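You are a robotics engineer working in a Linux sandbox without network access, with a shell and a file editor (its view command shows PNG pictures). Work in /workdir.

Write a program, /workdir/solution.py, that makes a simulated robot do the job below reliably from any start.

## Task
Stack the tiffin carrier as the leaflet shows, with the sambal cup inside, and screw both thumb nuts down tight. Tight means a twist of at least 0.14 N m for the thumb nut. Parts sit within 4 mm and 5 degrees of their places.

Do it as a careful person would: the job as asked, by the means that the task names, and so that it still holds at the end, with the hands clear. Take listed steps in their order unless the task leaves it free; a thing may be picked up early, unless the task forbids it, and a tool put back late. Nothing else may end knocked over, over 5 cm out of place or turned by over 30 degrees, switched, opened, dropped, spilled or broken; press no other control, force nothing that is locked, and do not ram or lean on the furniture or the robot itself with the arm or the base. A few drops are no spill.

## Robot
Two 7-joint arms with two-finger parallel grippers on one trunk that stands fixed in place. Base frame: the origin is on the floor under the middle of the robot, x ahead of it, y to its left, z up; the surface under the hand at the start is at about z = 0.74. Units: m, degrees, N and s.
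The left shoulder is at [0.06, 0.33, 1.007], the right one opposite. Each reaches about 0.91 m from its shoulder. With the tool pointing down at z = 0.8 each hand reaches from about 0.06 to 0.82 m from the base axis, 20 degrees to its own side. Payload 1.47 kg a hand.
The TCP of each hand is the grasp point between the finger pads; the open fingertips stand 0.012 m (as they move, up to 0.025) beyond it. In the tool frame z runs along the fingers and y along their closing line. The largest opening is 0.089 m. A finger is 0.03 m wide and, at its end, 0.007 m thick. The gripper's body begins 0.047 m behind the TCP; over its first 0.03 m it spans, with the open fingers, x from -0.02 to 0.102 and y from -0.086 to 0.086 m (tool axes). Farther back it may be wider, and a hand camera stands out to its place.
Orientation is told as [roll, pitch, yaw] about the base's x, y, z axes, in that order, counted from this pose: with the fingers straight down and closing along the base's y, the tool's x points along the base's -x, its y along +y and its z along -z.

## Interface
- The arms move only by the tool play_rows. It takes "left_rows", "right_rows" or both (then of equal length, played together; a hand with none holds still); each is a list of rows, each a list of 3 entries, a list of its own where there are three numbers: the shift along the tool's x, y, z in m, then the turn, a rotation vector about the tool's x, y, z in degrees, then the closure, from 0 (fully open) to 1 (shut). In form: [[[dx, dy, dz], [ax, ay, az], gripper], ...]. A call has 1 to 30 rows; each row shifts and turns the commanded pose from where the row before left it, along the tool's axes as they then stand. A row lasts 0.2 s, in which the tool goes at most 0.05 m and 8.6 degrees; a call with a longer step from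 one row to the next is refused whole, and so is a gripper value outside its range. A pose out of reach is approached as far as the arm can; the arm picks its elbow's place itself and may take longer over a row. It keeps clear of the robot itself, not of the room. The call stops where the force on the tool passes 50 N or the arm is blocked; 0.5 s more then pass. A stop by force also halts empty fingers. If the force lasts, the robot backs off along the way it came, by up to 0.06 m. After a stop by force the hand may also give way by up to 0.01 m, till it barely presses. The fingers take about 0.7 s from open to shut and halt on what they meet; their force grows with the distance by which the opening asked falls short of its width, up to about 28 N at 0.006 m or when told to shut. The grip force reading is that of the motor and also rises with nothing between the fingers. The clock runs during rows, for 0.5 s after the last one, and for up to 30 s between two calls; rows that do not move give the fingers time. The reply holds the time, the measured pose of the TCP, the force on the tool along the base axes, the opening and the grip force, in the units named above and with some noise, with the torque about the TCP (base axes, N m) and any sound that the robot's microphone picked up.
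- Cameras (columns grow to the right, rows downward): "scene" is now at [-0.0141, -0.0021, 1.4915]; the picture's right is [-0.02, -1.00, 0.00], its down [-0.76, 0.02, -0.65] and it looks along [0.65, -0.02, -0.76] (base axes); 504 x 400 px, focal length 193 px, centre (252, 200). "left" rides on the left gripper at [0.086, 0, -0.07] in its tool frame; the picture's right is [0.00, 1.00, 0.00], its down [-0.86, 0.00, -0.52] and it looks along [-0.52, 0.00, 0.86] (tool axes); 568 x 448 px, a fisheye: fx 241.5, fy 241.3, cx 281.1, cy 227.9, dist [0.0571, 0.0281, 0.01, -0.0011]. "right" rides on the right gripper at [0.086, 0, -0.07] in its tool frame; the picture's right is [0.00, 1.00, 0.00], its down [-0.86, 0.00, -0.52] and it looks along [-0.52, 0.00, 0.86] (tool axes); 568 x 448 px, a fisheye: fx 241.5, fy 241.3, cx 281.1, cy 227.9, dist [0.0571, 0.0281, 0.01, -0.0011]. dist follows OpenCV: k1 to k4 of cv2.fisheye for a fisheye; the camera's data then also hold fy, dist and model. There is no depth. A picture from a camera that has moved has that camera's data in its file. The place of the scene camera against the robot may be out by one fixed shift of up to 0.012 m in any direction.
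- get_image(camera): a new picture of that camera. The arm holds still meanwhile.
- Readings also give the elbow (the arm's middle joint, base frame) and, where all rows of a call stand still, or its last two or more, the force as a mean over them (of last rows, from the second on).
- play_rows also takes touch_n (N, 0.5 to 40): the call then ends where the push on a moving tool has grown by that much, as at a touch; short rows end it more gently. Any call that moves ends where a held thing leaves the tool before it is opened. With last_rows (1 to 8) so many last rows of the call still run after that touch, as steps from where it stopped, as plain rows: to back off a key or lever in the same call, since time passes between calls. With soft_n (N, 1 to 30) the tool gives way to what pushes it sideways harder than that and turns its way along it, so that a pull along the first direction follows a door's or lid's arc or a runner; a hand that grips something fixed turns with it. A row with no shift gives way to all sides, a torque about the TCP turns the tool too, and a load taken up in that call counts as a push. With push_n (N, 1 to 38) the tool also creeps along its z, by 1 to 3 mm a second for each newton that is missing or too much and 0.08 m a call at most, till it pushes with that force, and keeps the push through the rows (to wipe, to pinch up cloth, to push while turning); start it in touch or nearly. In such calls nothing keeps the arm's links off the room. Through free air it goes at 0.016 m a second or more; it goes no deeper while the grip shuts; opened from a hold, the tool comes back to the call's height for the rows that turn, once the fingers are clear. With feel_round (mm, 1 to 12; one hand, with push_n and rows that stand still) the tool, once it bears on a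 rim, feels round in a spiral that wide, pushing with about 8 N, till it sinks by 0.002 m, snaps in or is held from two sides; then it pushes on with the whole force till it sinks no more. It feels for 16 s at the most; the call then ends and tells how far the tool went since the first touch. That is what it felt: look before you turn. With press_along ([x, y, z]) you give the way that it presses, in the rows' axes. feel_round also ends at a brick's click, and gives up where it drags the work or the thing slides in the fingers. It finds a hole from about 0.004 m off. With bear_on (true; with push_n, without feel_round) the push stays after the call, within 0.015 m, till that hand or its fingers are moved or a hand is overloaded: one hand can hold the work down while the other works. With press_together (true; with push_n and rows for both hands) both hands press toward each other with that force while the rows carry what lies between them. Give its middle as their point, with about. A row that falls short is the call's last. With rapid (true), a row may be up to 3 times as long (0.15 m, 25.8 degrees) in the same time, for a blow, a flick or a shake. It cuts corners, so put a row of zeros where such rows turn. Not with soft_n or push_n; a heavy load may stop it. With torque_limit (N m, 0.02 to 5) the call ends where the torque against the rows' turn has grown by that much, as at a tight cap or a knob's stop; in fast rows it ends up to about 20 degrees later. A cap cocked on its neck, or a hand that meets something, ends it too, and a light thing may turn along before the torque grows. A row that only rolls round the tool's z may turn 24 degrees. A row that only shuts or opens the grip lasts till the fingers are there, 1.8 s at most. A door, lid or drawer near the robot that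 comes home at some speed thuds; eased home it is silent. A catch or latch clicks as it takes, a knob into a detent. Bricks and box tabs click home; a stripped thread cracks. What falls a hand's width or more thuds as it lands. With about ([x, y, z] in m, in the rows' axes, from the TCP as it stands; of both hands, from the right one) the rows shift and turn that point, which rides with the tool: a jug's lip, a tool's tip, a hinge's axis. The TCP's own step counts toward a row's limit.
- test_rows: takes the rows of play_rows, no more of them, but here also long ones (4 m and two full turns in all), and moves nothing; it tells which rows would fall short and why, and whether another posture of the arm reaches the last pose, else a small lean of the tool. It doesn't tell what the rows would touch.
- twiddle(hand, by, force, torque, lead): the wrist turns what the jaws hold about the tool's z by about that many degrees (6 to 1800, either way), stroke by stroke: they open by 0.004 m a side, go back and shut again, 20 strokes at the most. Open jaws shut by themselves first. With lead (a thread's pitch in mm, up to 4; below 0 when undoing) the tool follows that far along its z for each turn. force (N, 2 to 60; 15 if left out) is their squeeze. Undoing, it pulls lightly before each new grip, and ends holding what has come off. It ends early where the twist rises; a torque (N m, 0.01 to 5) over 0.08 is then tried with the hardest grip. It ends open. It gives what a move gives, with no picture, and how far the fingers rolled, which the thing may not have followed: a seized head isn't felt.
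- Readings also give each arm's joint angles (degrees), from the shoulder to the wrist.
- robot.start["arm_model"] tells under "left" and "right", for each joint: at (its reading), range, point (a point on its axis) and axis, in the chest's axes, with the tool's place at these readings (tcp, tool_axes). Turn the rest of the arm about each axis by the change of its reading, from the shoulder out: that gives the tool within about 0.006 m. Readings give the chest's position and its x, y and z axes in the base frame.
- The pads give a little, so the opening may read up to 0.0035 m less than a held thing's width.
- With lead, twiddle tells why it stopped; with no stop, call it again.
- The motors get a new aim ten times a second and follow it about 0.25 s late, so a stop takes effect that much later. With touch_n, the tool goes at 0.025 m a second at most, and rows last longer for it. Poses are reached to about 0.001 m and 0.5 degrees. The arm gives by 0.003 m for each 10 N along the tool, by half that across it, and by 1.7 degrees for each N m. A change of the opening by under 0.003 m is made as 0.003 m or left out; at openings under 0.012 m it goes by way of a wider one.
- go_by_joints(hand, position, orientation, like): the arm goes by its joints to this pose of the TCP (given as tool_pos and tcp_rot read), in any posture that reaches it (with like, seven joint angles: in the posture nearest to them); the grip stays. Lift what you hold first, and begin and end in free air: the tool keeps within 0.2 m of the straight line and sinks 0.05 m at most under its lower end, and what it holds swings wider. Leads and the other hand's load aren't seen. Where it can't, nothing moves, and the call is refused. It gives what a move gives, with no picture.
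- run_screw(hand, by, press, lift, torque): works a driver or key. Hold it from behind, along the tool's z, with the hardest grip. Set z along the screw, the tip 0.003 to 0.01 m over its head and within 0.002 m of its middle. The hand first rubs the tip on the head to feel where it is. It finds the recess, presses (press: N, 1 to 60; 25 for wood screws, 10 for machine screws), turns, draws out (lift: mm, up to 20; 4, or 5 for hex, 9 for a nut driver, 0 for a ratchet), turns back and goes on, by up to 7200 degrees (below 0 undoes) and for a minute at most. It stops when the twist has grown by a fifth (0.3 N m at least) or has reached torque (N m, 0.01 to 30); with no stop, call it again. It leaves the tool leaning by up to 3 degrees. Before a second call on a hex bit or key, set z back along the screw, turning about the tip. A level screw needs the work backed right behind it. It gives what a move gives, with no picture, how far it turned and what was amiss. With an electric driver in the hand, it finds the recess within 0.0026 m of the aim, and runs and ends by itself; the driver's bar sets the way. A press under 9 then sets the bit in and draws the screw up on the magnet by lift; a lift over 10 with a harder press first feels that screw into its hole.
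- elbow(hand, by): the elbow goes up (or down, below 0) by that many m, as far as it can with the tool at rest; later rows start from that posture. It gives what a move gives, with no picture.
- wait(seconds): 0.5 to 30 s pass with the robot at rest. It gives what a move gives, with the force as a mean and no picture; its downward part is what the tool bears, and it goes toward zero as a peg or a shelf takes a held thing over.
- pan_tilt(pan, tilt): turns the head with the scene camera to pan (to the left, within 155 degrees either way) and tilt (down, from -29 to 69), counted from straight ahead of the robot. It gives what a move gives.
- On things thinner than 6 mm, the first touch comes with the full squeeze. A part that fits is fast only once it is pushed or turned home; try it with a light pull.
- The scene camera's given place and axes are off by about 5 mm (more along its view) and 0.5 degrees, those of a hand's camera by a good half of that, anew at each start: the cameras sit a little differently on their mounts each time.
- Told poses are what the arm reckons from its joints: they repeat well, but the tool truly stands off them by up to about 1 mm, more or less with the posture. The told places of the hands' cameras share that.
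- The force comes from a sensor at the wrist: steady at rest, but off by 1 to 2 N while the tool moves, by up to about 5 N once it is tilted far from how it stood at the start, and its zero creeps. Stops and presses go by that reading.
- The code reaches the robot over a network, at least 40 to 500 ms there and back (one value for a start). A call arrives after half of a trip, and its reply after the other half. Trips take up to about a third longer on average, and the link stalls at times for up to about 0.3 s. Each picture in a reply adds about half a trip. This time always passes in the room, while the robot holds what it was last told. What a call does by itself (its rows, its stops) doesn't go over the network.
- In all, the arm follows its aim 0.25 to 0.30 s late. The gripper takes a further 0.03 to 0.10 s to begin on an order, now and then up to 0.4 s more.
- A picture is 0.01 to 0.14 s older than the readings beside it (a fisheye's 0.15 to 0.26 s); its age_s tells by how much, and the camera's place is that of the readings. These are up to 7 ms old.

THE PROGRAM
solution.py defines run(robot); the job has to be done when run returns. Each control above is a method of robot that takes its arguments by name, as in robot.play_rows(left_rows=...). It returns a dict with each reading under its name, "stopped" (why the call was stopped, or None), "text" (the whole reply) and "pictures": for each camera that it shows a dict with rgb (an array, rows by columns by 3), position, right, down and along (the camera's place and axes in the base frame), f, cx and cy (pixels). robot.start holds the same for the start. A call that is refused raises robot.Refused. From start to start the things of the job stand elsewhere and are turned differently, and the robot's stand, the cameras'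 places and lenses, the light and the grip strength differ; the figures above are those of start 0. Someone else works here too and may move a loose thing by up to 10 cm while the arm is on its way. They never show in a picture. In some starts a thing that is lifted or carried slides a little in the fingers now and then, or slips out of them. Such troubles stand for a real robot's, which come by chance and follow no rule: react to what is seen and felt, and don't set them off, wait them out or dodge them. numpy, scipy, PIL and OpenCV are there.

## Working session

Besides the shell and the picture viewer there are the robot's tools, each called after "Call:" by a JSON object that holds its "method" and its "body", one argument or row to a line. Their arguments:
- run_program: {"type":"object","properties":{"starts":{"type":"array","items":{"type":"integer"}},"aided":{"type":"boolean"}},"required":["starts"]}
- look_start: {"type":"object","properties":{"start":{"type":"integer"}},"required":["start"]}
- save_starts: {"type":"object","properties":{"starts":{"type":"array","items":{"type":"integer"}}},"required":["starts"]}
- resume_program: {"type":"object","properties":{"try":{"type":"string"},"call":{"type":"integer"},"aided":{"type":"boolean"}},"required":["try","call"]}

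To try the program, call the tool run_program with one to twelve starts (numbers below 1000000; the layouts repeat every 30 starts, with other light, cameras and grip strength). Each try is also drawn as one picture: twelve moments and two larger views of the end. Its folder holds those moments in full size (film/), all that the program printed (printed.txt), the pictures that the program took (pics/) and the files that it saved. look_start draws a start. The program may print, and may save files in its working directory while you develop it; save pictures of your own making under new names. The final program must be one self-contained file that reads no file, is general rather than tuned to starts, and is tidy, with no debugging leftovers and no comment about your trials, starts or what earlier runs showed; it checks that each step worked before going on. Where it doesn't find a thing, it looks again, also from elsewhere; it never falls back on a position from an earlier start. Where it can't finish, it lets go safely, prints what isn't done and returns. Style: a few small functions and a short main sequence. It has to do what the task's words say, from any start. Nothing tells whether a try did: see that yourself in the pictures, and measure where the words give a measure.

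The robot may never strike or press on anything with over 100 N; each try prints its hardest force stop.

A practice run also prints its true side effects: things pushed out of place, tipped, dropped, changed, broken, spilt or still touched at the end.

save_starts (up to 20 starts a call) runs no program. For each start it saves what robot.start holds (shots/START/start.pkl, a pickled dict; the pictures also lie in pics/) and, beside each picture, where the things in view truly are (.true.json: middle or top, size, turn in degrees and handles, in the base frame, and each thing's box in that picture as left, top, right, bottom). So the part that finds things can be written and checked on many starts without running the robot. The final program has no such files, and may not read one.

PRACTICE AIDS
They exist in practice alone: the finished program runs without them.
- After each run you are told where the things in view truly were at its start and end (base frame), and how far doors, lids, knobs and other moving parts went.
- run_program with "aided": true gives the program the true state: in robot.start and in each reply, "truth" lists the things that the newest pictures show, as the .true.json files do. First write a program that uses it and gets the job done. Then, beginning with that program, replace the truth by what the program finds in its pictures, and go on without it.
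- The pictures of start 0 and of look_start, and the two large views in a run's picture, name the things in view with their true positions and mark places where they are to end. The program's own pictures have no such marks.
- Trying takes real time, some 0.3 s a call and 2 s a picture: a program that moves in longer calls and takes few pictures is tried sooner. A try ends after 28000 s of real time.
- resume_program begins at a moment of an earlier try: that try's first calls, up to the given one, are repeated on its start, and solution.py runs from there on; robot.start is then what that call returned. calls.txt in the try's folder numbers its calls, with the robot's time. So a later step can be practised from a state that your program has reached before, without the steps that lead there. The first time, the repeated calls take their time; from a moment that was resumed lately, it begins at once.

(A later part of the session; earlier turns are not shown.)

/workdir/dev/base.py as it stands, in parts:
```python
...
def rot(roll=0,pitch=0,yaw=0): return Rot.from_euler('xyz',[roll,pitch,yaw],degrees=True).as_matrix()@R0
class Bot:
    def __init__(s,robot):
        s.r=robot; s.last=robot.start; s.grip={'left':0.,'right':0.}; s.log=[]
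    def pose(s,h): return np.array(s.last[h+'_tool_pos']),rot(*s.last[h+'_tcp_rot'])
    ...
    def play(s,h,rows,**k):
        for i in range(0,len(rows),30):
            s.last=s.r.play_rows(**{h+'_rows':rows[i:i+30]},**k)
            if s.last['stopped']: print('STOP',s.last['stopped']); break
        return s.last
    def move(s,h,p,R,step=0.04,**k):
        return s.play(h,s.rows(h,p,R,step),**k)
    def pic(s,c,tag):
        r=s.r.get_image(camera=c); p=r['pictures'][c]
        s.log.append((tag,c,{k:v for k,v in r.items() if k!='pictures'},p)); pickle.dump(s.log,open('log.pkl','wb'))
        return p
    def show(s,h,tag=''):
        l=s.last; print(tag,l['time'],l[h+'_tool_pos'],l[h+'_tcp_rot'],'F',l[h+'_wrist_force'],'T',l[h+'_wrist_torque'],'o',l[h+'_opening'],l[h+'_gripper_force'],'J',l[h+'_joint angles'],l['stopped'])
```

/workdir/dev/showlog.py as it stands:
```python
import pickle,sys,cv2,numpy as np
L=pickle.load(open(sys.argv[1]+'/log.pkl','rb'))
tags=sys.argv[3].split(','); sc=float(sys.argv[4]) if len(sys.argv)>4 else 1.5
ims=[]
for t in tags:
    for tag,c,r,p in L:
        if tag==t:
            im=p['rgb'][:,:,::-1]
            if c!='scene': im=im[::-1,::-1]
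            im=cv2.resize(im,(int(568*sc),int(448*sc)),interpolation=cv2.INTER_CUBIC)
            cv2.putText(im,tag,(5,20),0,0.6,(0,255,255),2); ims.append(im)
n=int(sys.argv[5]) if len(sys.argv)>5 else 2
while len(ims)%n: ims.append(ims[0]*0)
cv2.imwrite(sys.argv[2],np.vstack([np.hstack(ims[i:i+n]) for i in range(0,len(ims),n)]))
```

View /workdir/view/a.png

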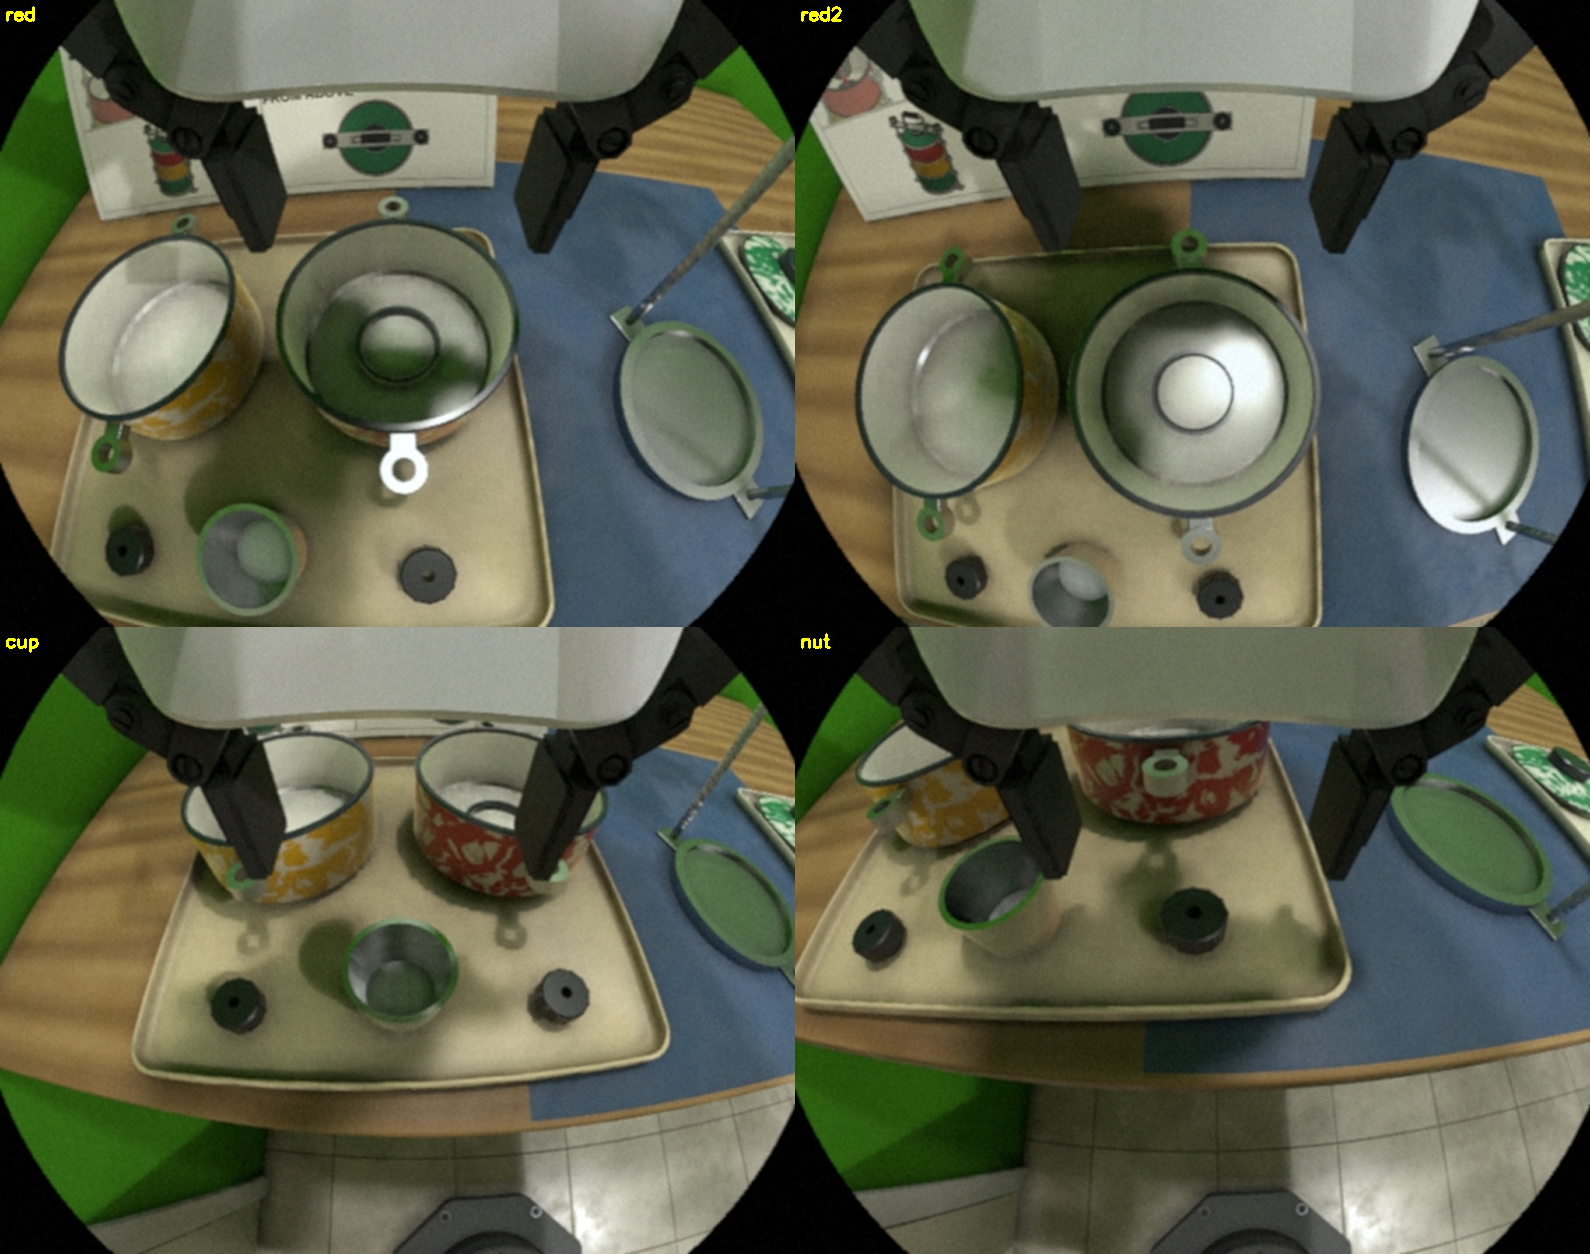

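View /workdir/view/b.png

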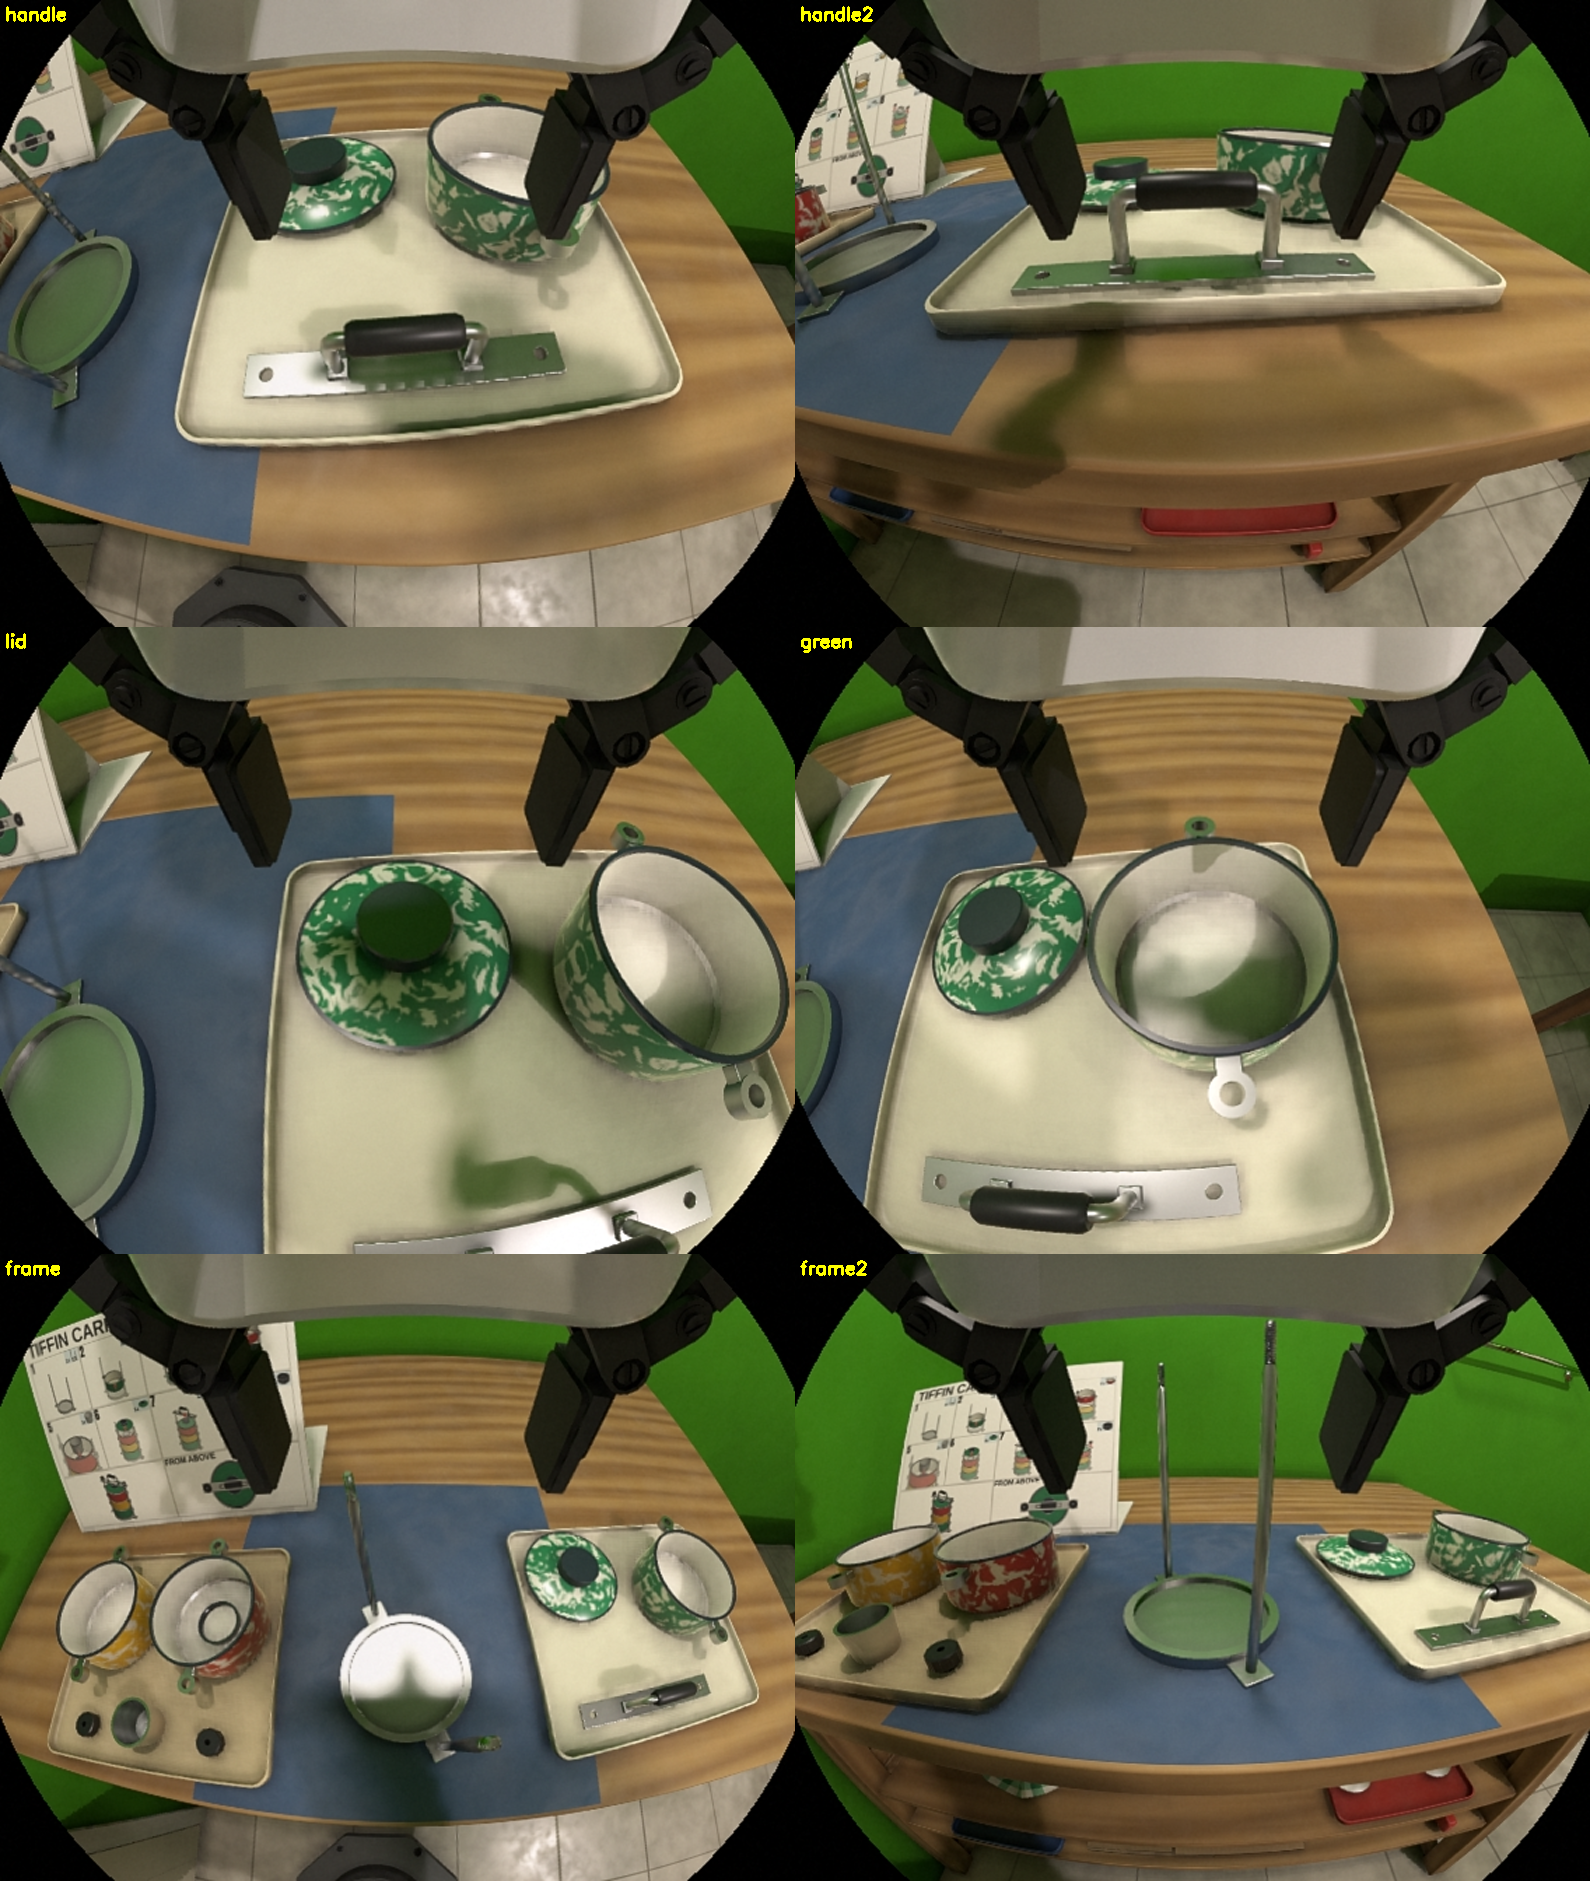

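```bash
cd /workdir; cat > dev/kin.py <<'E'
import numpy as np, pickle
from scipy.spatial.transform import Rotation as Rot
def fk(m,q):
    R=np.eye(3); t=np.zeros(3); pts=[]; axs=[]
    for a,p,d in zip(m['axis'],m['point'],np.radians(np.array(q)-m['at'])):
        a=np.array(a); a=a/np.linalg.norm(a); p=np.array(p)
        pts.append(R@p+t); axs.append(R@a)
        Q=Rot.from_rotvec(a*d).as_matrix()
        t=R@(p-Q@p)+t; R=R@Q
    return R@m['tcp']+t, R@np.array(m['tool_axes']).T, np.array(pts), np.array(axs)
if __name__=='__main__':
    np.set_printoptions(precision=4,suppress=True)
    s=pickle.load(open('shots/0/start.pkl','rb'))
    for h in ['left','right']:
        m=s['arm_model'][h]
        p,R,pts,axs=fk(m,np.zeros(7)); print(h,p,R,pts,axs,sep='\n')
    L=pickle.load(open('runs/003_start0/log.pkl','rb'))
    for tag,c,r,p in L:
        if c=='scene': continue
        P,R,pts,_=fk(s['arm_model'][c],r[c+'_joint angles'])
        from base import rot
        Rt=rot(*r[c+'_tcp_rot']); C=np.array([p['right'],p['down'],p['along']]).T
        print(tag,P+r['chest position']-r[c+'_tool_pos'],r[c+'_elbow'],'cam',Rt.T@(p['position']-r[c+'_tool_pos']),Rot.from_matrix(Rt.T@C).as_rotvec(degrees=True), p['position'])
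E
PYTHONPATH=dev python3 dev/kin.py
```

```text
left
[-0.0408  0.3301  0.8823]
[[-1.     -0.0001  0.    ]
 [ 0.0001 -1.      0.    ]
 [ 0.      0.      1.    ]]
[[ 0.06    0.33    0.    ]
 [ 0.06    0.33    0.    ]
 [ 0.06    0.33    0.293 ]
 [ 0.1125  0.33    0.293 ]
 [ 0.0351  0.33    0.6355]
 [ 0.0351  0.33    0.6355]
 [-0.0409  0.33    0.7325]]
[[ 0.      0.     -1.    ]
 [ 0.      1.      0.    ]
 [ 0.     -0.     -1.    ]
 [-0.      1.      0.    ]
 [-0.0001  0.0001 -1.    ]
 [ 0.0001  1.      0.0001]
 [-0.     -0.     -1.    ]]
right
[-0.0411 -0.33    0.8823]
[[-1.     -0.0002  0.0001]
 [ 0.0002 -1.      0.0001]
 [ 0.0001  0.0001  1.    ]]
[[ 0.06   -0.33    0.    ]
 [ 0.06   -0.33    0.    ]
 [ 0.06   -0.33    0.293 ]
 [ 0.1125 -0.33    0.293 ]
 [ 0.0349 -0.33    0.6355]
 [ 0.0349 -0.33    0.6355]
 [-0.0411 -0.33    0.7325]]
[[ 0.      0.      1.    ]
 [ 0.0001  1.      0.    ]
 [ 0.0001  0.      1.    ]
 [ 0.0001  1.     -0.    ]
 [ 0.      0.0001  1.    ]
 [ 0.0001  1.     -0.0001]
 [ 0.0001  0.0001  1.    ]]Traceback (most recent call last):
  File "/workdir/dev/kin.py", line 20, in <module>
    P,R,pts,_=fk(s['arm_model'][c],r[c+'_joint angles'])
                                   ~^^^^^^^^^^^^^^^^^^^
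KeyError: 'left_joint angles'
```

```bash
cd /workdir; python3 - <<'E'
import pickle,numpy as np,sys
sys.path.insert(0,'dev')
from base import *
np.set_printoptions(precision=4,suppress=True)
L=pickle.load(open('runs/003_start0/log.pkl','rb'))
print({k:v for k,v in L[0][2].items() if k!='truth'})
for tag,c,r,p in L:
    print(tag,p['position'],p['right'],p['along'],p['age_s'],p['f'],p['cx'],p['cy'])
E
python3 - <<'E'
import pickle
for s in range(0,30,3):
    st=pickle.load(open(f'/workdir/shots/{s}/start.pkl','rb'))
    for c in ['left','right']:
        p=st['pictures'][c]; print(s,c,p['f'],p['fy'],p['cx'],p['cy'],p['dist'],p['rgb'].shape, p['position']-st[c+'_tool_pos'],p['along'])
E
```

```text
{'stopped': None, 'text': 'taken', 'taken': ''}
leaf1 [0.5491 0.1992 1.0179] [ 0.0027  1.     -0.0013] [ 0.8752 -0.003  -0.4837] 0.21 241.5 281.1 227.9
leaf2 [0.5882 0.2793 0.9675] [-0.0022  1.     -0.0012] [ 0.9169  0.0016 -0.3991] 0.232 241.5 281.1 227.9
leaf3 [0.5883 0.1419 0.9664] [-0.002   1.     -0.0011] [ 0.9169  0.0014 -0.399 ] 0.231 241.5 281.1 227.9
leaf4 [0.551  0.1986 0.9085] [-0.0009  1.      0.0005] [ 0.8281  0.001  -0.5605] 0.23 241.5 281.1 227.9
red [0.5135 0.1332 0.9415] [ 0.0032  1.     -0.0009] [ 0.5185 -0.0025 -0.8551] 0.23 241.5 281.1 227.9
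red2 [0.5938 0.1351 0.9601] [ 0.0022  1.     -0.0051] [ 0.2769 -0.0055 -0.9609] 0.225 241.5 281.1 227.9
yellow [0.5121 0.2848 0.9412] [0.002  1.     0.0016] [ 0.5161  0.0003 -0.8565] 0.215 241.5 281.1 227.9
cup [0.4135 0.2036 0.9096] [-0.0081  1.      0.0013] [ 0.5164  0.0054 -0.8564] 0.211 241.5 281.1 227.9
nut [0.3926 0.1188 0.8706] [0.0057 1.     0.0011] [ 0.517 -0.002 -0.856] 0.213 241.5 281.1 227.9
handle [ 0.4446 -0.3495  0.9215] [ 0.0016  1.     -0.0011] [ 0.5182 -0.0018 -0.8553] 0.198 241.5 281.1 227.9
handle2 [ 0.3621 -0.351   0.8253] [ 0.0011  1.     -0.    ] [ 0.834  -0.0009 -0.5518] 0.193 241.5 281.1 227.9
lid [ 0.5736 -0.2798  0.9195] [ 0.0021  1.     -0.0078] [ 0.519  -0.0079 -0.8547] 0.206 241.5 281.1 227.9
green [ 0.554  -0.4207  0.9406] [ 0.0019  1.     -0.0001] [ 0.5199 -0.0011 -0.8543] 0.186 241.5 281.1 227.9
frame [ 0.485  -0.0765  1.0914] [ 0.0018  1.     -0.0026] [ 0.5163 -0.0032 -0.8564] 0.214 241.5 281.1 227.9
frame2 [ 0.3093 -0.0759  0.9088] [0.0049 1.     0.0018] [ 0.9117 -0.0037 -0.4109] 0.194 241.5 281.1 227.9
scene [-0.014  -0.0021  1.4915] [-0.0243 -0.9997  0.    ] [ 0.6537 -0.0159 -0.7565] 0.123 192.7 252.0 200.0
0 left 241.5 241.3 281.1 227.9 [ 0.0571  0.0281  0.01   -0.0011] (448, 568, 3) [-0.0875 -0.0009  0.0707] [ 0.5174 -0.0022 -0.8558]
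0 right 241.5 241.3 281.1 227.9 [ 0.0571  0.0281  0.01   -0.0011] (448, 568, 3) [-0.086  -0.0002  0.0703] [ 0.518  -0.002  -0.8554]
3 left 241.5 241.3 281.1 227.9 [ 0.0571  0.0281  0.01   -0.0011] (448, 568, 3) [-0.0851  0.0015  0.0706] [ 5.183e-01 -8.000e-04 -8.552e-01]
3 right 241.5 241.3 281.1 227.9 [ 0.0571  0.0281  0.01   -0.0011] (448, 568, 3) [-0.087   0.0007  0.0704] [ 5.175e-01 -2.000e-04 -8.556e-01]
6 left 241.5 241.3 281.1 227.9 [ 0.0571  0.0281  0.01   -0.0011] (448, 568, 3) [-0.0844 -0.0004  0.0709] [ 5.171e-01  3.000e-04 -8.560e-01]
6 right 241.5 241.3 281.1 227.9 [ 0.0571  0.0281  0.01   -0.0011] (448, 568, 3) [-0.0861  0.0004  0.0704] [ 5.178e-01 -6.000e-04 -8.555e-01]
9 left 241.5 241.3 281.1 227.9 [ 0.0571  0.0281  0.01   -0.0011] (448, 568, 3) [-0.086   0.0015  0.0709] [ 5.161e-01 -2.000e-04 -8.565e-01]
9 right 241.5 241.3 281.1 227.9 [ 0.0571  0.0281  0.01   -0.0011] (448, 568, 3) [-0.0866 -0.0001  0.0705] [ 0.5163 -0.001  -0.8564]
12 left 241.5 241.3 281.1 227.9 [ 0.0571  0.0281  0.01   -0.0011] (448, 568, 3) [-0.0847  0.0004  0.0706] [ 0.5157  0.0022 -0.8567]
12 right 241.5 241.3 281.1 227.9 [ 0.0571  0.0281  0.01   -0.0011] (448, 568, 3) [-0.0867  0.0005  0.0701] [ 5.175e-01 -3.000e-04 -8.557e-01]
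15 left 241.5 241.3 281.1 227.9 [ 0.0571  0.0281  0.01   -0.0011] (448, 568, 3) [-0.0853  0.0008  0.0705] [ 5.178e-01  1.000e-04 -8.555e-01]
15 right 241.5 241.3 281.1 227.9 [ 0.0571  0.0281  0.01   -0.0011] (448, 568, 3) [-0.0867  0.0004  0.07  ] [ 0.5187 -0.0013 -0.855 ]
18 left 241.5 241.3 281.1 227.9 [ 0.0571  0.0281  0.01   -0.0011] (448, 568, 3) [-0.0877  0.0004  0.0704] [ 5.155e-01  2.000e-04 -8.569e-01]
18 right 241.5 241.3 281.1 227.9 [ 0.0571  0.0281  0.01   -0.0011] (448, 568, 3) [-0.0861 -0.0005  0.0702] [ 5.155e-01  4.000e-04 -8.570e-01]
21 left 241.5 241.3 281.1 227.9 [ 0.0571  0.0281  0.01   -0.0011] (448, 568, 3) [-0.0867  0.0016  0.0705] [ 5.184e-01 -4.000e-04 -8.552e-01]
21 right 241.5 241.3 281.1 227.9 [ 0.0571  0.0281  0.01   -0.0011] (448, 568, 3) [-0.0869  0.      0.0701] [ 0.5176  0.     -0.8557]
24 left 241.5 241.3 281.1 227.9 [ 0.0571  0.0281  0.01   -0.0011] (448, 568, 3) [-0.0879  0.      0.0709] [ 5.163e-01 -1.000e-04 -8.564e-01]
24 right 241.5 241.3 281.1 227.9 [ 0.0571  0.0281  0.01   -0.0011] (448, 568, 3) [-0.0863 -0.0006  0.0701] [ 5.165e-01 -5.000e-04 -8.563e-01]
27 left 241.5 241.3 281.1 227.9 [ 0.0571  0.0281  0.01   -0.0011] (448, 568, 3) [-0.0844  0.0005  0.071 ] [ 0.516   0.001  -0.8566]
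27 right 241.5 241.3 281.1 227.9 [ 0.0571  0.0281  0.01   -0.0011] (448, 568, 3) [-0.0865  0.0008  0.0703] [ 5.189e-01 -6.000e-04 -8.549e-01]
```

```bash
cd /workdir; python3 - <<'E'
s=open('dev/base.py').read()
s=s.replace("""        r=s.r.get_image(camera=c); p=r['pictures'][c]
        s.log.append((tag,c,{k:v for k,v in r.items() if k!='pictures'},p));""","""        s.last=s.r.wait(seconds=0.5)
        r=s.r.get_image(camera=c); p=r['pictures'][c]
        s.log.append((tag,c,{k:v for k,v in s.last.items() if k!='pictures'},p));""")
s=s.replace("    def show(","""    def turn(s,h,p,yaw,pitch=0):
        p0,Ra=s.pose(h); y0=s.yaw[h]; n=int(max(1,np.ceil(abs(yaw-y0)/90)))
        for i in range(1,n+1):
            R=rot(0,0,y0+(yaw-y0)*i/n)@Rot.from_euler('y',pitch*i/n,degrees=True).as_matrix()
            s.move(h,p0+(np.array(p)-p0)*i/n,R)
        s.yaw[h]=yaw
    def show(""").replace("s.log=[]","s.log=[]; s.yaw={'left':0,'right':0}")
open('dev/base.py','w').write(s)
E
cat > dev/e2.py <<'E'
def run(robot):
    b=Bot(robot); h='right'
    b.turn('left',[0.35,0.4,1.08],90); b.show('left')
    F=np.array([0.552,-0.076])
    def orbit(c,z,yaws,tag,back=0.0,pitch=0):
        for y in yaws:
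            d=np.array([np.cos(np.radians(y)),np.sin(np.radians(y))])
            b.turn(h,[*(np.array(c)-back*d),z],y,pitch); b.pic(h,f'{tag}{-y}'); b.show(h,f'{tag}{-y}')
    b.turn(h,[0.5,-0.1,1.0],0)
    orbit(F,0.99,[0,-64,-154,-244,-300],'frame')
    orbit(F,1.0,[-244,-154,-64],'framet',0.05,25)
    print(robot.test_rows(right_rows=[[[0.0,0,0],[0,0,100],0],[[-0.5,0,0],[0,0,0],0]]))
    b.turn(h,[0.55,-0.35,1.0],-90)
    orbit([0.639,-0.425],0.85,[-30,-90,-180,-270],'green')
    orbit([0.639,-0.425],0.85,[-270,-180,-90],'greent',0.07,35)
    orbit([0.666,-0.279],0.83,[-90,-180,-270],'lid')
    orbit([0.666,-0.279],0.84,[-180],'lidt',0.03,30)
    orbit([0.507,-0.348],0.84,[-180,-90,-20],'handle')
    orbit([0.507,-0.348],0.81,[-20],'handlet',0.06,35)
    b.turn(h,[0.45,-0.3,1.05],-20)
    b.turn(h,[0.42,0.1,1.05],-20)
    orbit([0.471,0.12],0.81,[0,-90,-180],'nut')
    orbit([0.478,0.205],0.83,[-180,-90,0],'cup')
    orbit([0.478,0.205],0.81,[0],'cupt',0.05,35)
    b.turn(h,[0.45,0.15,0.9],0)
    orbit([0.58,0.135],0.85,[0],'red')
    b.turn(h,[0.42,0.1,1.05],-20)
    b.turn(h,[0.42,-0.3,1.05],-20)
    print(robot.go_by_joints(hand='right',position=[0.45,-0.35,1.05],orientation=[0,0,180]))
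    b.last=robot.wait(seconds=0.5); b.show(h)
    for g in [0.3,0.6,0.8,0.9,1.0]:
        b.grip[h]=g; b.play(h,[[[0,0,0],[0,0,0],g]]); b.show(h,f'g{g}'); b.pic(h,f'g{g}')
    b.pic('scene','scene')
E
cat dev/base.py dev/e2.py > solution.py
```

```text
(no output)
```

Call:
{"method": "run_program", "body": {
  "starts": [0]
}}

```text
start 0: the program ran to its end; ended at 215 s after 121 calls; force stops 0; side effects: none; picture: runs/004_start0/film.png
truly, at the start (base frame, m): carrier frame middle [0.552, -0.076, 0.847], turned -154.0 degrees; green tiffin tin middle [0.639, -0.425, 0.773], turned 5.0 degrees; yellow tiffin tin middle [0.594, 0.285, 0.773], turned 2.0 degrees; red tiffin tin middle [0.601, 0.135, 0.773], turned 2.0 degrees; sambal cup middle [0.478, 0.205, 0.761], turned -178.0 degrees; tiffin lid middle [0.666, -0.279, 0.76], turned -176.0 degrees; carrying handle middle [0.507, -0.348, 0.769], turned -85.0 degrees; thumb nut middle [0.464, 0.29, 0.752], turned -178.0 degrees; thumb nut middle [0.471, 0.12, 0.752], turned -178.0 degrees; beige tray middle [0.563, 0.209, 0.747], turned -88.0 degrees; cream tray middle [0.604, -0.36, 0.747], turned -85.0 degrees
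truly, at the end (base frame, m): carrier frame middle [0.552, -0.076, 0.847], turned -154.0 degrees; green tiffin tin middle [0.639, -0.425, 0.773], turned 5.0 degrees; yellow tiffin tin middle [0.594, 0.285, 0.773], turned 2.0 degrees; red tiffin tin middle [0.601, 0.135, 0.773], turned 3.0 degrees; sambal cup middle [0.478, 0.205, 0.761], turned -178.0 degrees; tiffin lid middle [0.666, -0.279, 0.76], turned -176.0 degrees; carrying handle middle [0.507, -0.348, 0.769], turned -85.0 degrees; thumb nut middle [0.464, 0.29, 0.752], turned -178.0 degrees; thumb nut middle [0.471, 0.12, 0.752], turned -178.0 degrees; hall door lever middle [0.089, 0.572, 1.021], turned to -0.0 degrees (shut 0.0, open 40.0); cream tray middle [0.604, -0.36, 0.747], turned -85.0 degrees; beige tray middle [0.563, 0.209, 0.747], turned -88.0 degrees
truly, parts that move: hall door lever turns from 0 (shut) to 40 (open) degrees: -0 at the start, -0 to -0 on the way, -0 at the end
0, 0.1, 90.0]\nleft_wrist_force: [0.0, -0.3, 0.0]\nleft_wrist_torque: [0.05, 0.01, 0.0]\nleft_opening: 0.0887\nleft_gripper_force: 0.1\nleft_joint angles: [9.2, -37.1, -15.8, 129.6, -9.4, 86.5, -92.9]\nleft_elbow: [-0.072, 0.3659, 1.2709]\nright_tool_pos: [0.4497, -0.3501, 1.0497]\nright_tcp_rot: [0.0, -0.1, -179.8]\nright_wrist_force: [-0.1, 0.1, 0.0]\nright_wrist_torque: [-0.01, -0.02, 0.0]\nright_opening: 0.0887\nright_gripper_force: 0.0\nright_joint angles: [-126.3, 26.8, 134.1, 120.1, -19.2, 79.9, 14.4]\nright_elbow: [0.0319, -0.4331, 1.2851]\nchest position: [0.0001, -0.0001, 1.0071]\nchest axes: [[1.0, 0.0, 0.0], [0.0, 1.0, 0.0], [0.0, 0.0, 1.0]]\nhead pan, tilt: [-1.4, 49.2]', 'time': 192.0, 'left_tool_pos': [0.3492, 0.3999, 1.08], 'left_tcp_rot': [0.0, 0.1, 90.0], 'left_wrist_force': [0.0, -0.3, 0.0], 'left_wrist_torque':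 [0.05, 0.01, 0.0], 'left_opening': 0.0887, 'left_gripper_force': 0.1, 'left_joint angles': [9.2, -37.1, -15.8, 129.6, -9.4, 86.5, -92.9], 'left_elbow': [-0.072, 0.3659, 1.2709], 'right_tool_pos': [0.4497, -0.3501, 1.0497], 'right_tcp_rot': [0.0, -0.1, -179.8], 'right_wrist_force': [-0.1, 0.1, 0.0], 'right_wrist_torque': [-0.01, -0.02, 0.0], 'right_opening': 0.0887, 'right_gripper_force': 0.0, 'right_joint angles': [-126.3, 26.8, 134.1, 120.1, -19.2, 79.9, 14.4], 'right_elbow': [0.0319, -0.4331, 1.2851], 'chest position': [0.0001, -0.0001, 1.0071], 'chest axes': [[1.0, 0.0, 0.0], [0.0, 1.0, 0.0], [0.0, 0.0, 1.0]], 'head pan, tilt': [-1.4, 49.2], 'pictures': {}}
 193.5 [0.4497, -0.3501, 1.0496] [0.0, -0.1, -179.8] F [-0.1, 0.2, 0.1] T [-0.01, -0.02, 0.01] o 0.0887 0.0 J [-126.3, 26.8, 134.1, 120.1, -19.2, 80.0, 14.4] None
g0.3 195.1 [0.4497, -0.3502, 1.0506] [0.0, -0.1, -179.8] F [-0.1, 0.1, 0.0] T [-0.01, -0.01, 0.01] o 0.0621 0.0 J [-126.2, 26.8, 134.1, 119.9, -19.2, 80.1, 14.4] None
g0.6 199.0 [0.4497, -0.3502, 1.0505] [0.0, -0.1, -179.8] F [-0.2, 0.1, 0.0] T [0.0, -0.03, 0.0] o 0.036 0.0 J [-126.2, 26.8, 134.1, 120.0, -19.2, 80.1, 14.4] None
g0.8 202.7 [0.4497, -0.3502, 1.0505] [0.0, -0.1, -179.8] F [-0.1, 0.1, 0.0] T [-0.01, -0.01, 0.0] o 0.018 0.0 J [-126.2, 26.8, 134.1, 120.0, -19.2, 80.1, 14.4] None
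g0.9 206.4 [0.4497, -0.3502, 1.0505] [0.0, -0.1, -179.8] F [0.0, 0.0, 0.1] T [0.01, -0.01, 0.0] o 0.0081 0.1 J [-126.2, 26.8, 134.1, 120.0, -19.2, 80.1, 14.4] None
g1.0 210.1 [0.4497, -0.3502, 1.0505] [0.0, -0.1, -179.8] F [-0.2, 0.2, -0.1] T [-0.02, -0.02, 0.01] o 0.0 22.8 J [-126.2, 26.8, 134.1, 120.0, -19.2, 80.1, 14.4] None
```

```bash
cd /workdir; cut -c1-420 runs/004_start0/printed.txt | head -48; python3 - <<'E'
import pickle,numpy as np,sys
sys.path.insert(0,'dev')
from base import *
from kin import fk
np.set_printoptions(precision=4,suppress=True,linewidth=200)
s=pickle.load(open('shots/0/start.pkl','rb'))
L=pickle.load(open('runs/004_start0/log.pkl','rb'))
for tag,c,r,p in L:
    if c=='scene': continue
    P,R,pts,_=fk(s['arm_model'][c],r[c+'_joint angles'])
    Rt=rot(*r[c+'_tcp_rot']); C=np.array([p['right'],p['down'],p['along']]).T
    print(tag,P+r['chest position']-r[c+'_tool_pos'],'cam',Rt.T@(p['position']-r[c+'_tool_pos']),Rot.from_matrix(Rt.T@C).as_rotvec(degrees=True).round(2))
E
```

```text
 3.2 [0.3488, 0.3997, 1.0801] [-0.1, 0.2, 90.2] F [0.2, 0.2, -0.1] T [-0.02, 0.03, 0.0] o 0.0887 0.1 J [9.1, -37.2, -15.8, 129.7, -9.3, 86.4, -92.8] None
frame0 8.3 [0.5518, -0.0758, 0.9896] [0.0, 0.0, 0.0] F [0.1, 0.1, 0.1] T [-0.01, 0.01, 0.0] o 0.0887 0.1 J [23.6, 15.4, 4.3, 93.7, -1.2, 70.8, -151.8] None
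frame64 13.3 [0.5519, -0.0761, 0.9896] [0.0, 0.0, -63.9] F [0.0, 0.2, 0.1] T [-0.02, -0.01, 0.0] o 0.0887 0.0 J [28.2, 15.5, -1.0, 93.7, 0.3, 70.9, -89.0] None
frame154 19.7 [0.5522, -0.0747, 0.9891] [-0.2, 0.0, -153.9] F [0.0, 0.2, 0.3] T [-0.03, 0.0, 0.01] o 0.0887 0.0 J [34.8, 15.8, -8.7, 93.5, 2.7, 70.9, -0.4] None
frame244 25.4 [0.5517, -0.0757, 0.991] [0.1, -0.1, 116.0] F [-0.3, 0.0, 0.0] T [0.0, -0.04, 0.0] o 0.0887 0.1 J [45.0, 16.4, -20.6, 93.3, 6.0, 71.5, 87.3] None
frame300 30.3 [0.5516, -0.0765, 0.99] [-0.3, -0.1, 59.9] F [-0.4, 0.2, 0.1] T [-0.02, -0.06, 0.0] o 0.0887 0.2 J [49.8, 16.6, -26.0, 94.0, 7.4, 70.9, 142.4] None
framet244 35.1 [0.5742, -0.1207, 1.0002] [0.1, 25.0, 115.9] F [-0.4, 0.1, 0.0] T [-0.01, -0.06, 0.01] o 0.0887 0.1 J [50.9, 17.7, -22.3, 93.2, -19.1, 73.1, 99.7] None
framet154 40.8 [0.5968, -0.0543, 0.9996] [0.3, 24.9, -154.0] F [-0.3, 0.0, 0.1] T [0.02, -0.04, -0.01] o 0.0887 0.1 J [37.6, 8.3, -10.7, 110.9, 1.1, 36.1, 0.7] None
framet64 46.4 [0.5299, -0.0318, 1.0003] [0.2, 25.1, -63.8] F [0.0, 0.0, 0.0] T [0.01, 0.01, 0.01] o 0.0887 0.1 J [27.0, 16.0, -5.2, 93.9, 27.7, 73.8, -102.8] None
{'stopped': None, 'text': 'every row is in reach', 'every row is in reach': '', 'pictures': {}}
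green30 54.4 [0.6387, -0.4258, 0.8501] [-0.2, 0.0, -30.0] F [-0.3, 0.0, 0.2] T [0.02, -0.05, 0.0] o 0.0887 0.0 J [2.1, 29.9, -13.6, 97.0, 8.1, 54.2, -164.5] None
green90 59.2 [0.6392, -0.4251, 0.8501] [0.0, -0.3, -90.1] F [-0.3, 0.1, -0.1] T [-0.01, -0.04, 0.01] o 0.0887 0.0 J [11.4, 31.7, -24.7, 96.6, 15.2, 55.0, -108.8] None
green180 65.0 [0.6392, -0.4255, 0.8499] [-0.4, 0.0, -179.8] F [-0.1, -0.2, 0.0] T [0.04, -0.02, 0.0] o 0.0887 0.1 J [22.8, 36.0, -39.8, 95.8, 26.8, 58.0, -26.4] None
green270 70.7 [0.6389, -0.425, 0.85] [-0.1, 0.2, 90.2] F [-0.1, 0.0, 0.0] T [0.01, -0.02, 0.0] o 0.0887 0.0 J [34.1, 44.0, -56.1, 95.0, 40.0, 63.1, 56.4] None
greent270 74.9 [0.6387, -0.4956, 0.8506] [0.4, 35.1, 89.9] F [-0.1, 0.1, 0.1] T [-0.01, -0.01, 0.0] o 0.0887 0.1 J [47.6, 60.5, -69.3, 99.4, 26.2, 49.1, 69.1] None
greent180 81.4 [0.709, -0.4242, 0.8494] [-0.1, 35.0, 179.9] F [-0.2, 0.1, 0.0] T [0.03, -0.04, -0.01] o 0.0887 0.0 J [-14.2, 29.0, 8.0, 113.9, 20.5, 2.9, -28.5] None
greent90 87.8 [0.6395, -0.3556, 0.8504] [-0.1, 35.0, -89.9] F [-0.2, -0.4, 0.1] T [0.08, -0.03, 0.0] o 0.0887 0.1 J [-49.5, 44.5, 45.8, 93.1, 4.7, 60.2, -103.8] None
lid90 92.8 [0.6656, -0.2804, 0.8298] [0.3, -0.1, -89.9] F [-0.3, -0.1, 0.0] T [0.02, -0.04, 0.0] o 0.0887 0.1 J [-18.4, 38.3, 29.2, 91.4, -21.7, 55.6, -72.3] None
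lid180 99.2 [0.666, -0.278, 0.8303] [-0.1, 0.1, 179.9] F [-0.2, -0.2, 0.0] T [0.03, -0.03, 0.0] o 0.0887 0.0 J [-4.6, 35.4, 11.8, 91.5, -8.3, 53.9, 10.0] None
lid270 104.9 [0.6656, -0.2791, 0.83] [0.1, -0.3, 89.8] F [0.0, -0.1, 0.0] T [0.02, 0.01, 0.0] o 0.0887 0.1 J [8.0, 34.9, -4.1, 91.4, 3.2, 53.9, 93.0] None
lidt180 110.6 [0.696, -0.2788, 0.8396] [0.3, 29.8, -180.0] F [-0.1, 0.0, 0.1] T [0.04, -0.03, 0.0] o 0.0887 0.1 J [-2.4, 27.8, 5.6, 114.3, -25.2, 9.0, 25.8] None
handle180 115.2 [0.5067, -0.3486, 0.8396] [-0.3, 0.4, -179.6] F [-0.2, -0.1, 0.1] T [0.02, -0.03, -0.01] o 0.0887 0.1 J [-21.5, 6.9, 19.1, 132.2, -2.9, 41.0, -0.7] None
handle90 120.9 [0.5078, -0.3476, 0.8399] [-0.4, -0.2, -90.3] F [0.0, -0.2, 0.2] T [0.04, 0.0, 0.0] o 0.0887 0.0 J [-26.5, 7.7, 24.4, 131.2, -5.1, 42.3, -88.1] None
handle20 126.0 [0.507, -0.3482, 0.8402] [-0.2, 0.0, -19.7] F [0.0, 0.1, -0.1] T [-0.01, -0.01, 0.0] o 0.0887 0.0 J [-36.1, 8.1, 34.0, 131.7, -7.1, 41.9, -157.3] None
handlet20 130.2 [0.4505, -0.3277, 0.8098] [0.2, 35.0, -20.2] F [0.2, 0.1, 0.1] T [-0.02, 0.02, 0.03] o 0.0887 0.0 J [-33.8, 28.7, 32.0, 111.9, -3.6, 76.9, -158.6] None
nut0 141.3 [0.4711, 0.1195, 0.8101] [-0.1, -0.1, 0.2] F [0.1, 0.1, 0.3] T [0.0, 0.01, 0.0] o 0.0887 0.0 J [8.7, 51.1, 52.8, 89.3, -44.5, 62.5, -107.4] None
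nut90 147.7 [0.4702, 0.1208, 0.8099] [-0.4, 0.0, -90.1] F [-0.2, 0.1, 0.1] T [0.0, -0.03, 0.01] o 0.0887 0.1 J [18.1, 44.0, 38.2, 90.2, -30.6, 56.9, -24.3] None
nut180 153.4 [0.4714, 0.1195, 0.8094] [0.1, 0.3, 179.9] F [-0.3, 0.0, 0.3] T [0.0, -0.05, 0.01] o 0.0887 0.0 J [31.3, 38.7, 20.3, 91.6, -16.2, 52.6, 57.5] None
cup180 158.0 [0.4786, 0.2049, 0.8317] [0.0, 0.2, 180.0] F [-0.1, 0.0, 0.1] T [0.01, -0.03, 0.01] o 0.0887 0.0 J [40.8, 52.1, 19.1, 64.1, -16.6, 66.2, 59.7] None
cup90 164.4 [0.4776, 0.2056, 0.8295] [-0.1, 0.1, -90.1] F [-0.1, 0.1, 0.1] T [0.0, -0.02, 0.01] o 0.0887 0.1 J [32.7, 55.8, 34.5, 63.3, -30.0, 69.0, -24.4] None
cup0 170.1 [0.4787, 0.2044, 0.8303] [0.1, 0.0, 0.2] F [0.0, -0.1, 0.2] T [0.03, 0.0, 0.0] o 0.0887 0.1 J [26.7, 60.4, 47.8, 62.4, -42.3, 73.1, -110.2] None
cupt0 174.3 [0.4429, 0.2042, 0.8159] [0.0, 23.6, 0.0] F [0.1, -0.3, 0.1] T [0.03, 0.01, 0.0] o 0.0887 0.0 J [40.1, 79.6, 48.7, 20.3, -28.1, 100.1, -123.5] None
red0 180.5 [0.5801, 0.1357, 0.8493] [-0.1, 0.0, 0.0] F [-0.1, -0.1, 0.0] T [0.03, -0.02, 0.0] o 0.0887 0.1 J [21.3, 65.1, 50.1, 49.4, -44.9, 80.4, -122.6] None
{'stopped': None, 'text': 'time: 192.0\nleft_tool_pos: [0.3492, 0.3999, 1.08]\nleft_tcp_rot: [0.0, 0.1, 90.0]\nleft_wrist_force: [0.0, -0.3, 0.0]\nleft_wrist_torque: [0.05, 0.01, 0.0]\nleft_opening: 0.0887\nleft_gripper_force: 0.1\nleft_joint angles: [9.2, -37.1, -15.8, 129.6, -9.4, 86.5, -92.9]\nleft_elbow: [-0.072, 0.3659, 1.2709]\nright_tool_pos: [0.4497, -0.3501, 1.0497]\nright_tcp_rot: [0.0, -0.1, -179.8]\nright
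 193.5 [0.4497, -0.3501, 1.0496] [0.0, -0.1, -179.8] F [-0.1, 0.2, 0.1] T [-0.01, -0.02, 0.01] o 0.0887 0.0 J [-126.3, 26.8, 134.1, 120.1, -19.2, 80.0, 14.4] None
g0.3 195.1 [0.4497, -0.3502, 1.0506] [0.0, -0.1, -179.8] F [-0.1, 0.1, 0.0] T [-0.01, -0.01, 0.01] o 0.0621 0.0 J [-126.2, 26.8, 134.1, 119.9, -19.2, 80.1, 14.4] None
g0.6 199.0 [0.4497, -0.3502, 1.0505] [0.0, -0.1, -179.8] F [-0.2, 0.1, 0.0] T [0.0, -0.03, 0.0] o 0.036 0.0 J [-126.2, 26.8, 134.1, 120.0, -19.2, 80.1, 14.4] None
g0.8 202.7 [0.4497, -0.3502, 1.0505] [0.0, -0.1, -179.8] F [-0.1, 0.1, 0.0] T [-0.01, -0.01, 0.0] o 0.018 0.0 J [-126.2, 26.8, 134.1, 120.0, -19.2, 80.1, 14.4] None
g0.9 206.4 [0.4497, -0.3502, 1.0505] [0.0, -0.1, -179.8] F [0.0, 0.0, 0.1] T [0.01, -0.01, 0.0] o 0.0081 0.1 J [-126.2, 26.8, 134.1, 120.0, -19.2, 80.1, 14.4] None
g1.0 210.1 [0.4497, -0.3502, 1.0505] [0.0, -0.1, -179.8] F [-0.2, 0.2, -0.1] T [-0.02, -0.02, 0.01] o 0.0 22.8 J [-126.2, 26.8, 134.1, 120.0, -19.2, 80.1, 14.4] None
frame0 [ 0.0004 -0.0001  0.0009] cam [ 0.086  -0.0002 -0.0703] [-24.4  -24.55  87.62]
frame64 [-0.0002  0.0001 -0.0005] cam [ 0.086   0.0002 -0.0703] [-24.43 -24.5   87.62]
frame154 [ 0.0005 -0.0006  0.    ] cam [ 0.0866  0.0004 -0.0702] [-24.45 -24.3   87.7 ]
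frame244 [ 0.0004 -0.0008  0.0001] cam [ 0.0868 -0.0001 -0.0706] [-24.28 -24.32  87.64]
frame300 [-0.0001  0.0002  0.    ] cam [ 0.0863 -0.0006 -0.0701] [-24.26 -24.42  87.6 ]
framet244 [-0.0005 -0.0003  0.    ] cam [ 0.0866  0.0001 -0.0699] [-24.39 -24.32  87.67]
framet154 [ 0.0003 -0.0007 -0.0006] cam [ 0.0867  0.0003 -0.07  ] [-24.42 -24.33  87.62]
framet64 [ 0.0008 -0.0001  0.0004] cam [ 0.0858  0.0004 -0.0706] [-24.44 -24.46  87.66]
green30 [-0.0004 -0.0001 -0.0002] cam [ 0.0857 -0.0002 -0.0701] [-24.42 -24.48  87.64]
green90 [ 0.0007  0.0004 -0.0001] cam [ 0.0859  0.0008 -0.0703] [-24.47 -24.45  87.63]
green180 [ 0.0007 -0.0003  0.0006] cam [ 0.0868  0.0003 -0.0702] [-24.42 -24.3   87.62]
green270 [ 0.0002 -0.0009  0.0003] cam [ 0.0865 -0.0005 -0.0704] [-24.26 -24.42  87.65]
greent270 [0.0005 0.0001 0.0002] cam [ 0.0863 -0.0005 -0.07  ] [-24.35 -24.41  87.66]
greent180 [-0.      0.0004 -0.0002] cam [ 0.0868  0.0004 -0.0699] [-24.45 -24.29  87.61]
greent90 [ 0.0004 -0.0004  0.0002] cam [ 0.0861  0.0003 -0.0705] [-24.54 -24.41  87.61]
lid90 [0.0006 0.     0.0004] cam [ 0.0862  0.0004 -0.0702] [-24.5  -24.44  87.58]
lid180 [ 0.0002  0.0001 -0.0003] cam [ 0.0865  0.0001 -0.0701] [-24.45 -24.34  87.6 ]
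lid270 [ 0.0005 -0.0006  0.0007] cam [ 0.0863 -0.0007 -0.0702] [-24.31 -24.34  87.65]
lidt180 [0.0006 0.0002 0.0002] cam [ 0.0869  0.0003 -0.0697] [-24.45 -24.29  87.6 ]
handle180 [ 0.0001 -0.     -0.0001] cam [ 0.0867  0.0002 -0.0701] [-24.43 -24.38  87.67]
handle90 [-0.     -0.001   0.0003] cam [ 0.086   0.0002 -0.0703] [-24.49 -24.48  87.58]
handle20 [-0.0004 -0.0006 -0.0003] cam [ 0.0858 -0.0003 -0.0702] [-24.41 -24.54  87.63]
handlet20 [-0.0001  0.0004  0.0002] cam [ 0.086  -0.0002 -0.0704] [-24.42 -24.46  87.6 ]
nut0 [ 0.0007 -0.0005 -0.    ] cam [ 0.0858 -0.0002 -0.0704] [-24.34 -24.47  87.63]
nut90 [ 0.0004 -0.0004  0.0001] cam [ 0.086   0.0002 -0.0703] [-24.53 -24.41  87.64]
nut180 [ 0.0003 -0.0005 -0.0003] cam [ 0.0869  0.0005 -0.0704] [-24.47 -24.34  87.67]
cup180 [ 0.0007 -0.0007 -0.0002] cam [ 0.0868  0.0006 -0.0702] [-24.42 -24.33  87.7 ]
cup90 [ 0.0004 -0.0001  0.0005] cam [ 0.0858  0.0002 -0.0702] [-24.54 -24.41  87.62]
cup0 [0.0002 0.0002 0.0002] cam [ 0.0856 -0.0002 -0.07  ] [-24.33 -24.55  87.63]
cupt0 [ 0.0004 -0.0001  0.0002] cam [ 0.0856 -0.0005 -0.0706] [-24.39 -24.43  87.69]
red0 [-0.0007  0.0004  0.0004] cam [ 0.086  -0.0004 -0.0703] [-24.39 -24.49  87.61]
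g0.3 [ 0.0001  0.0002 -0.0001] cam [ 0.0866  0.     -0.0702] [-24.46 -24.35  87.65]
g0.6 [ 0.0001  0.0002 -0.0001] cam [ 0.0866  0.     -0.0702] [-24.46 -24.35  87.65]
g0.8 [ 0.0001  0.0002 -0.0001] cam [ 0.0866  0.     -0.0702] [-24.46 -24.35  87.65]
g0.9 [ 0.0001  0.0002 -0.0001] cam [ 0.0866  0.     -0.0702] [-24.46 -24.35  87.65]
g1.0 [ 0.0001  0.0002 -0.0001] cam [ 0.0866  0.     -0.0702] [-24.46 -24.35  87.65]
```

```bash
cd /workdir; python3 dev/showlog.py runs/004_start0 view/a.png frame0,frame64,frame154,framet244,framet154,framet64 1.1 3; python3 dev/showlog.py runs/004_start0 view/b.png green90,green180,greent270,greent180,lid180,lidt180,handle180,handle90,handlet20 1.1 3;  python3 dev/showlog.py runs/004_start0 view/c.png nut0,cup180,cupt0,red0,g0.6,g1.0 1.1 3
```

```text
(no output)
```

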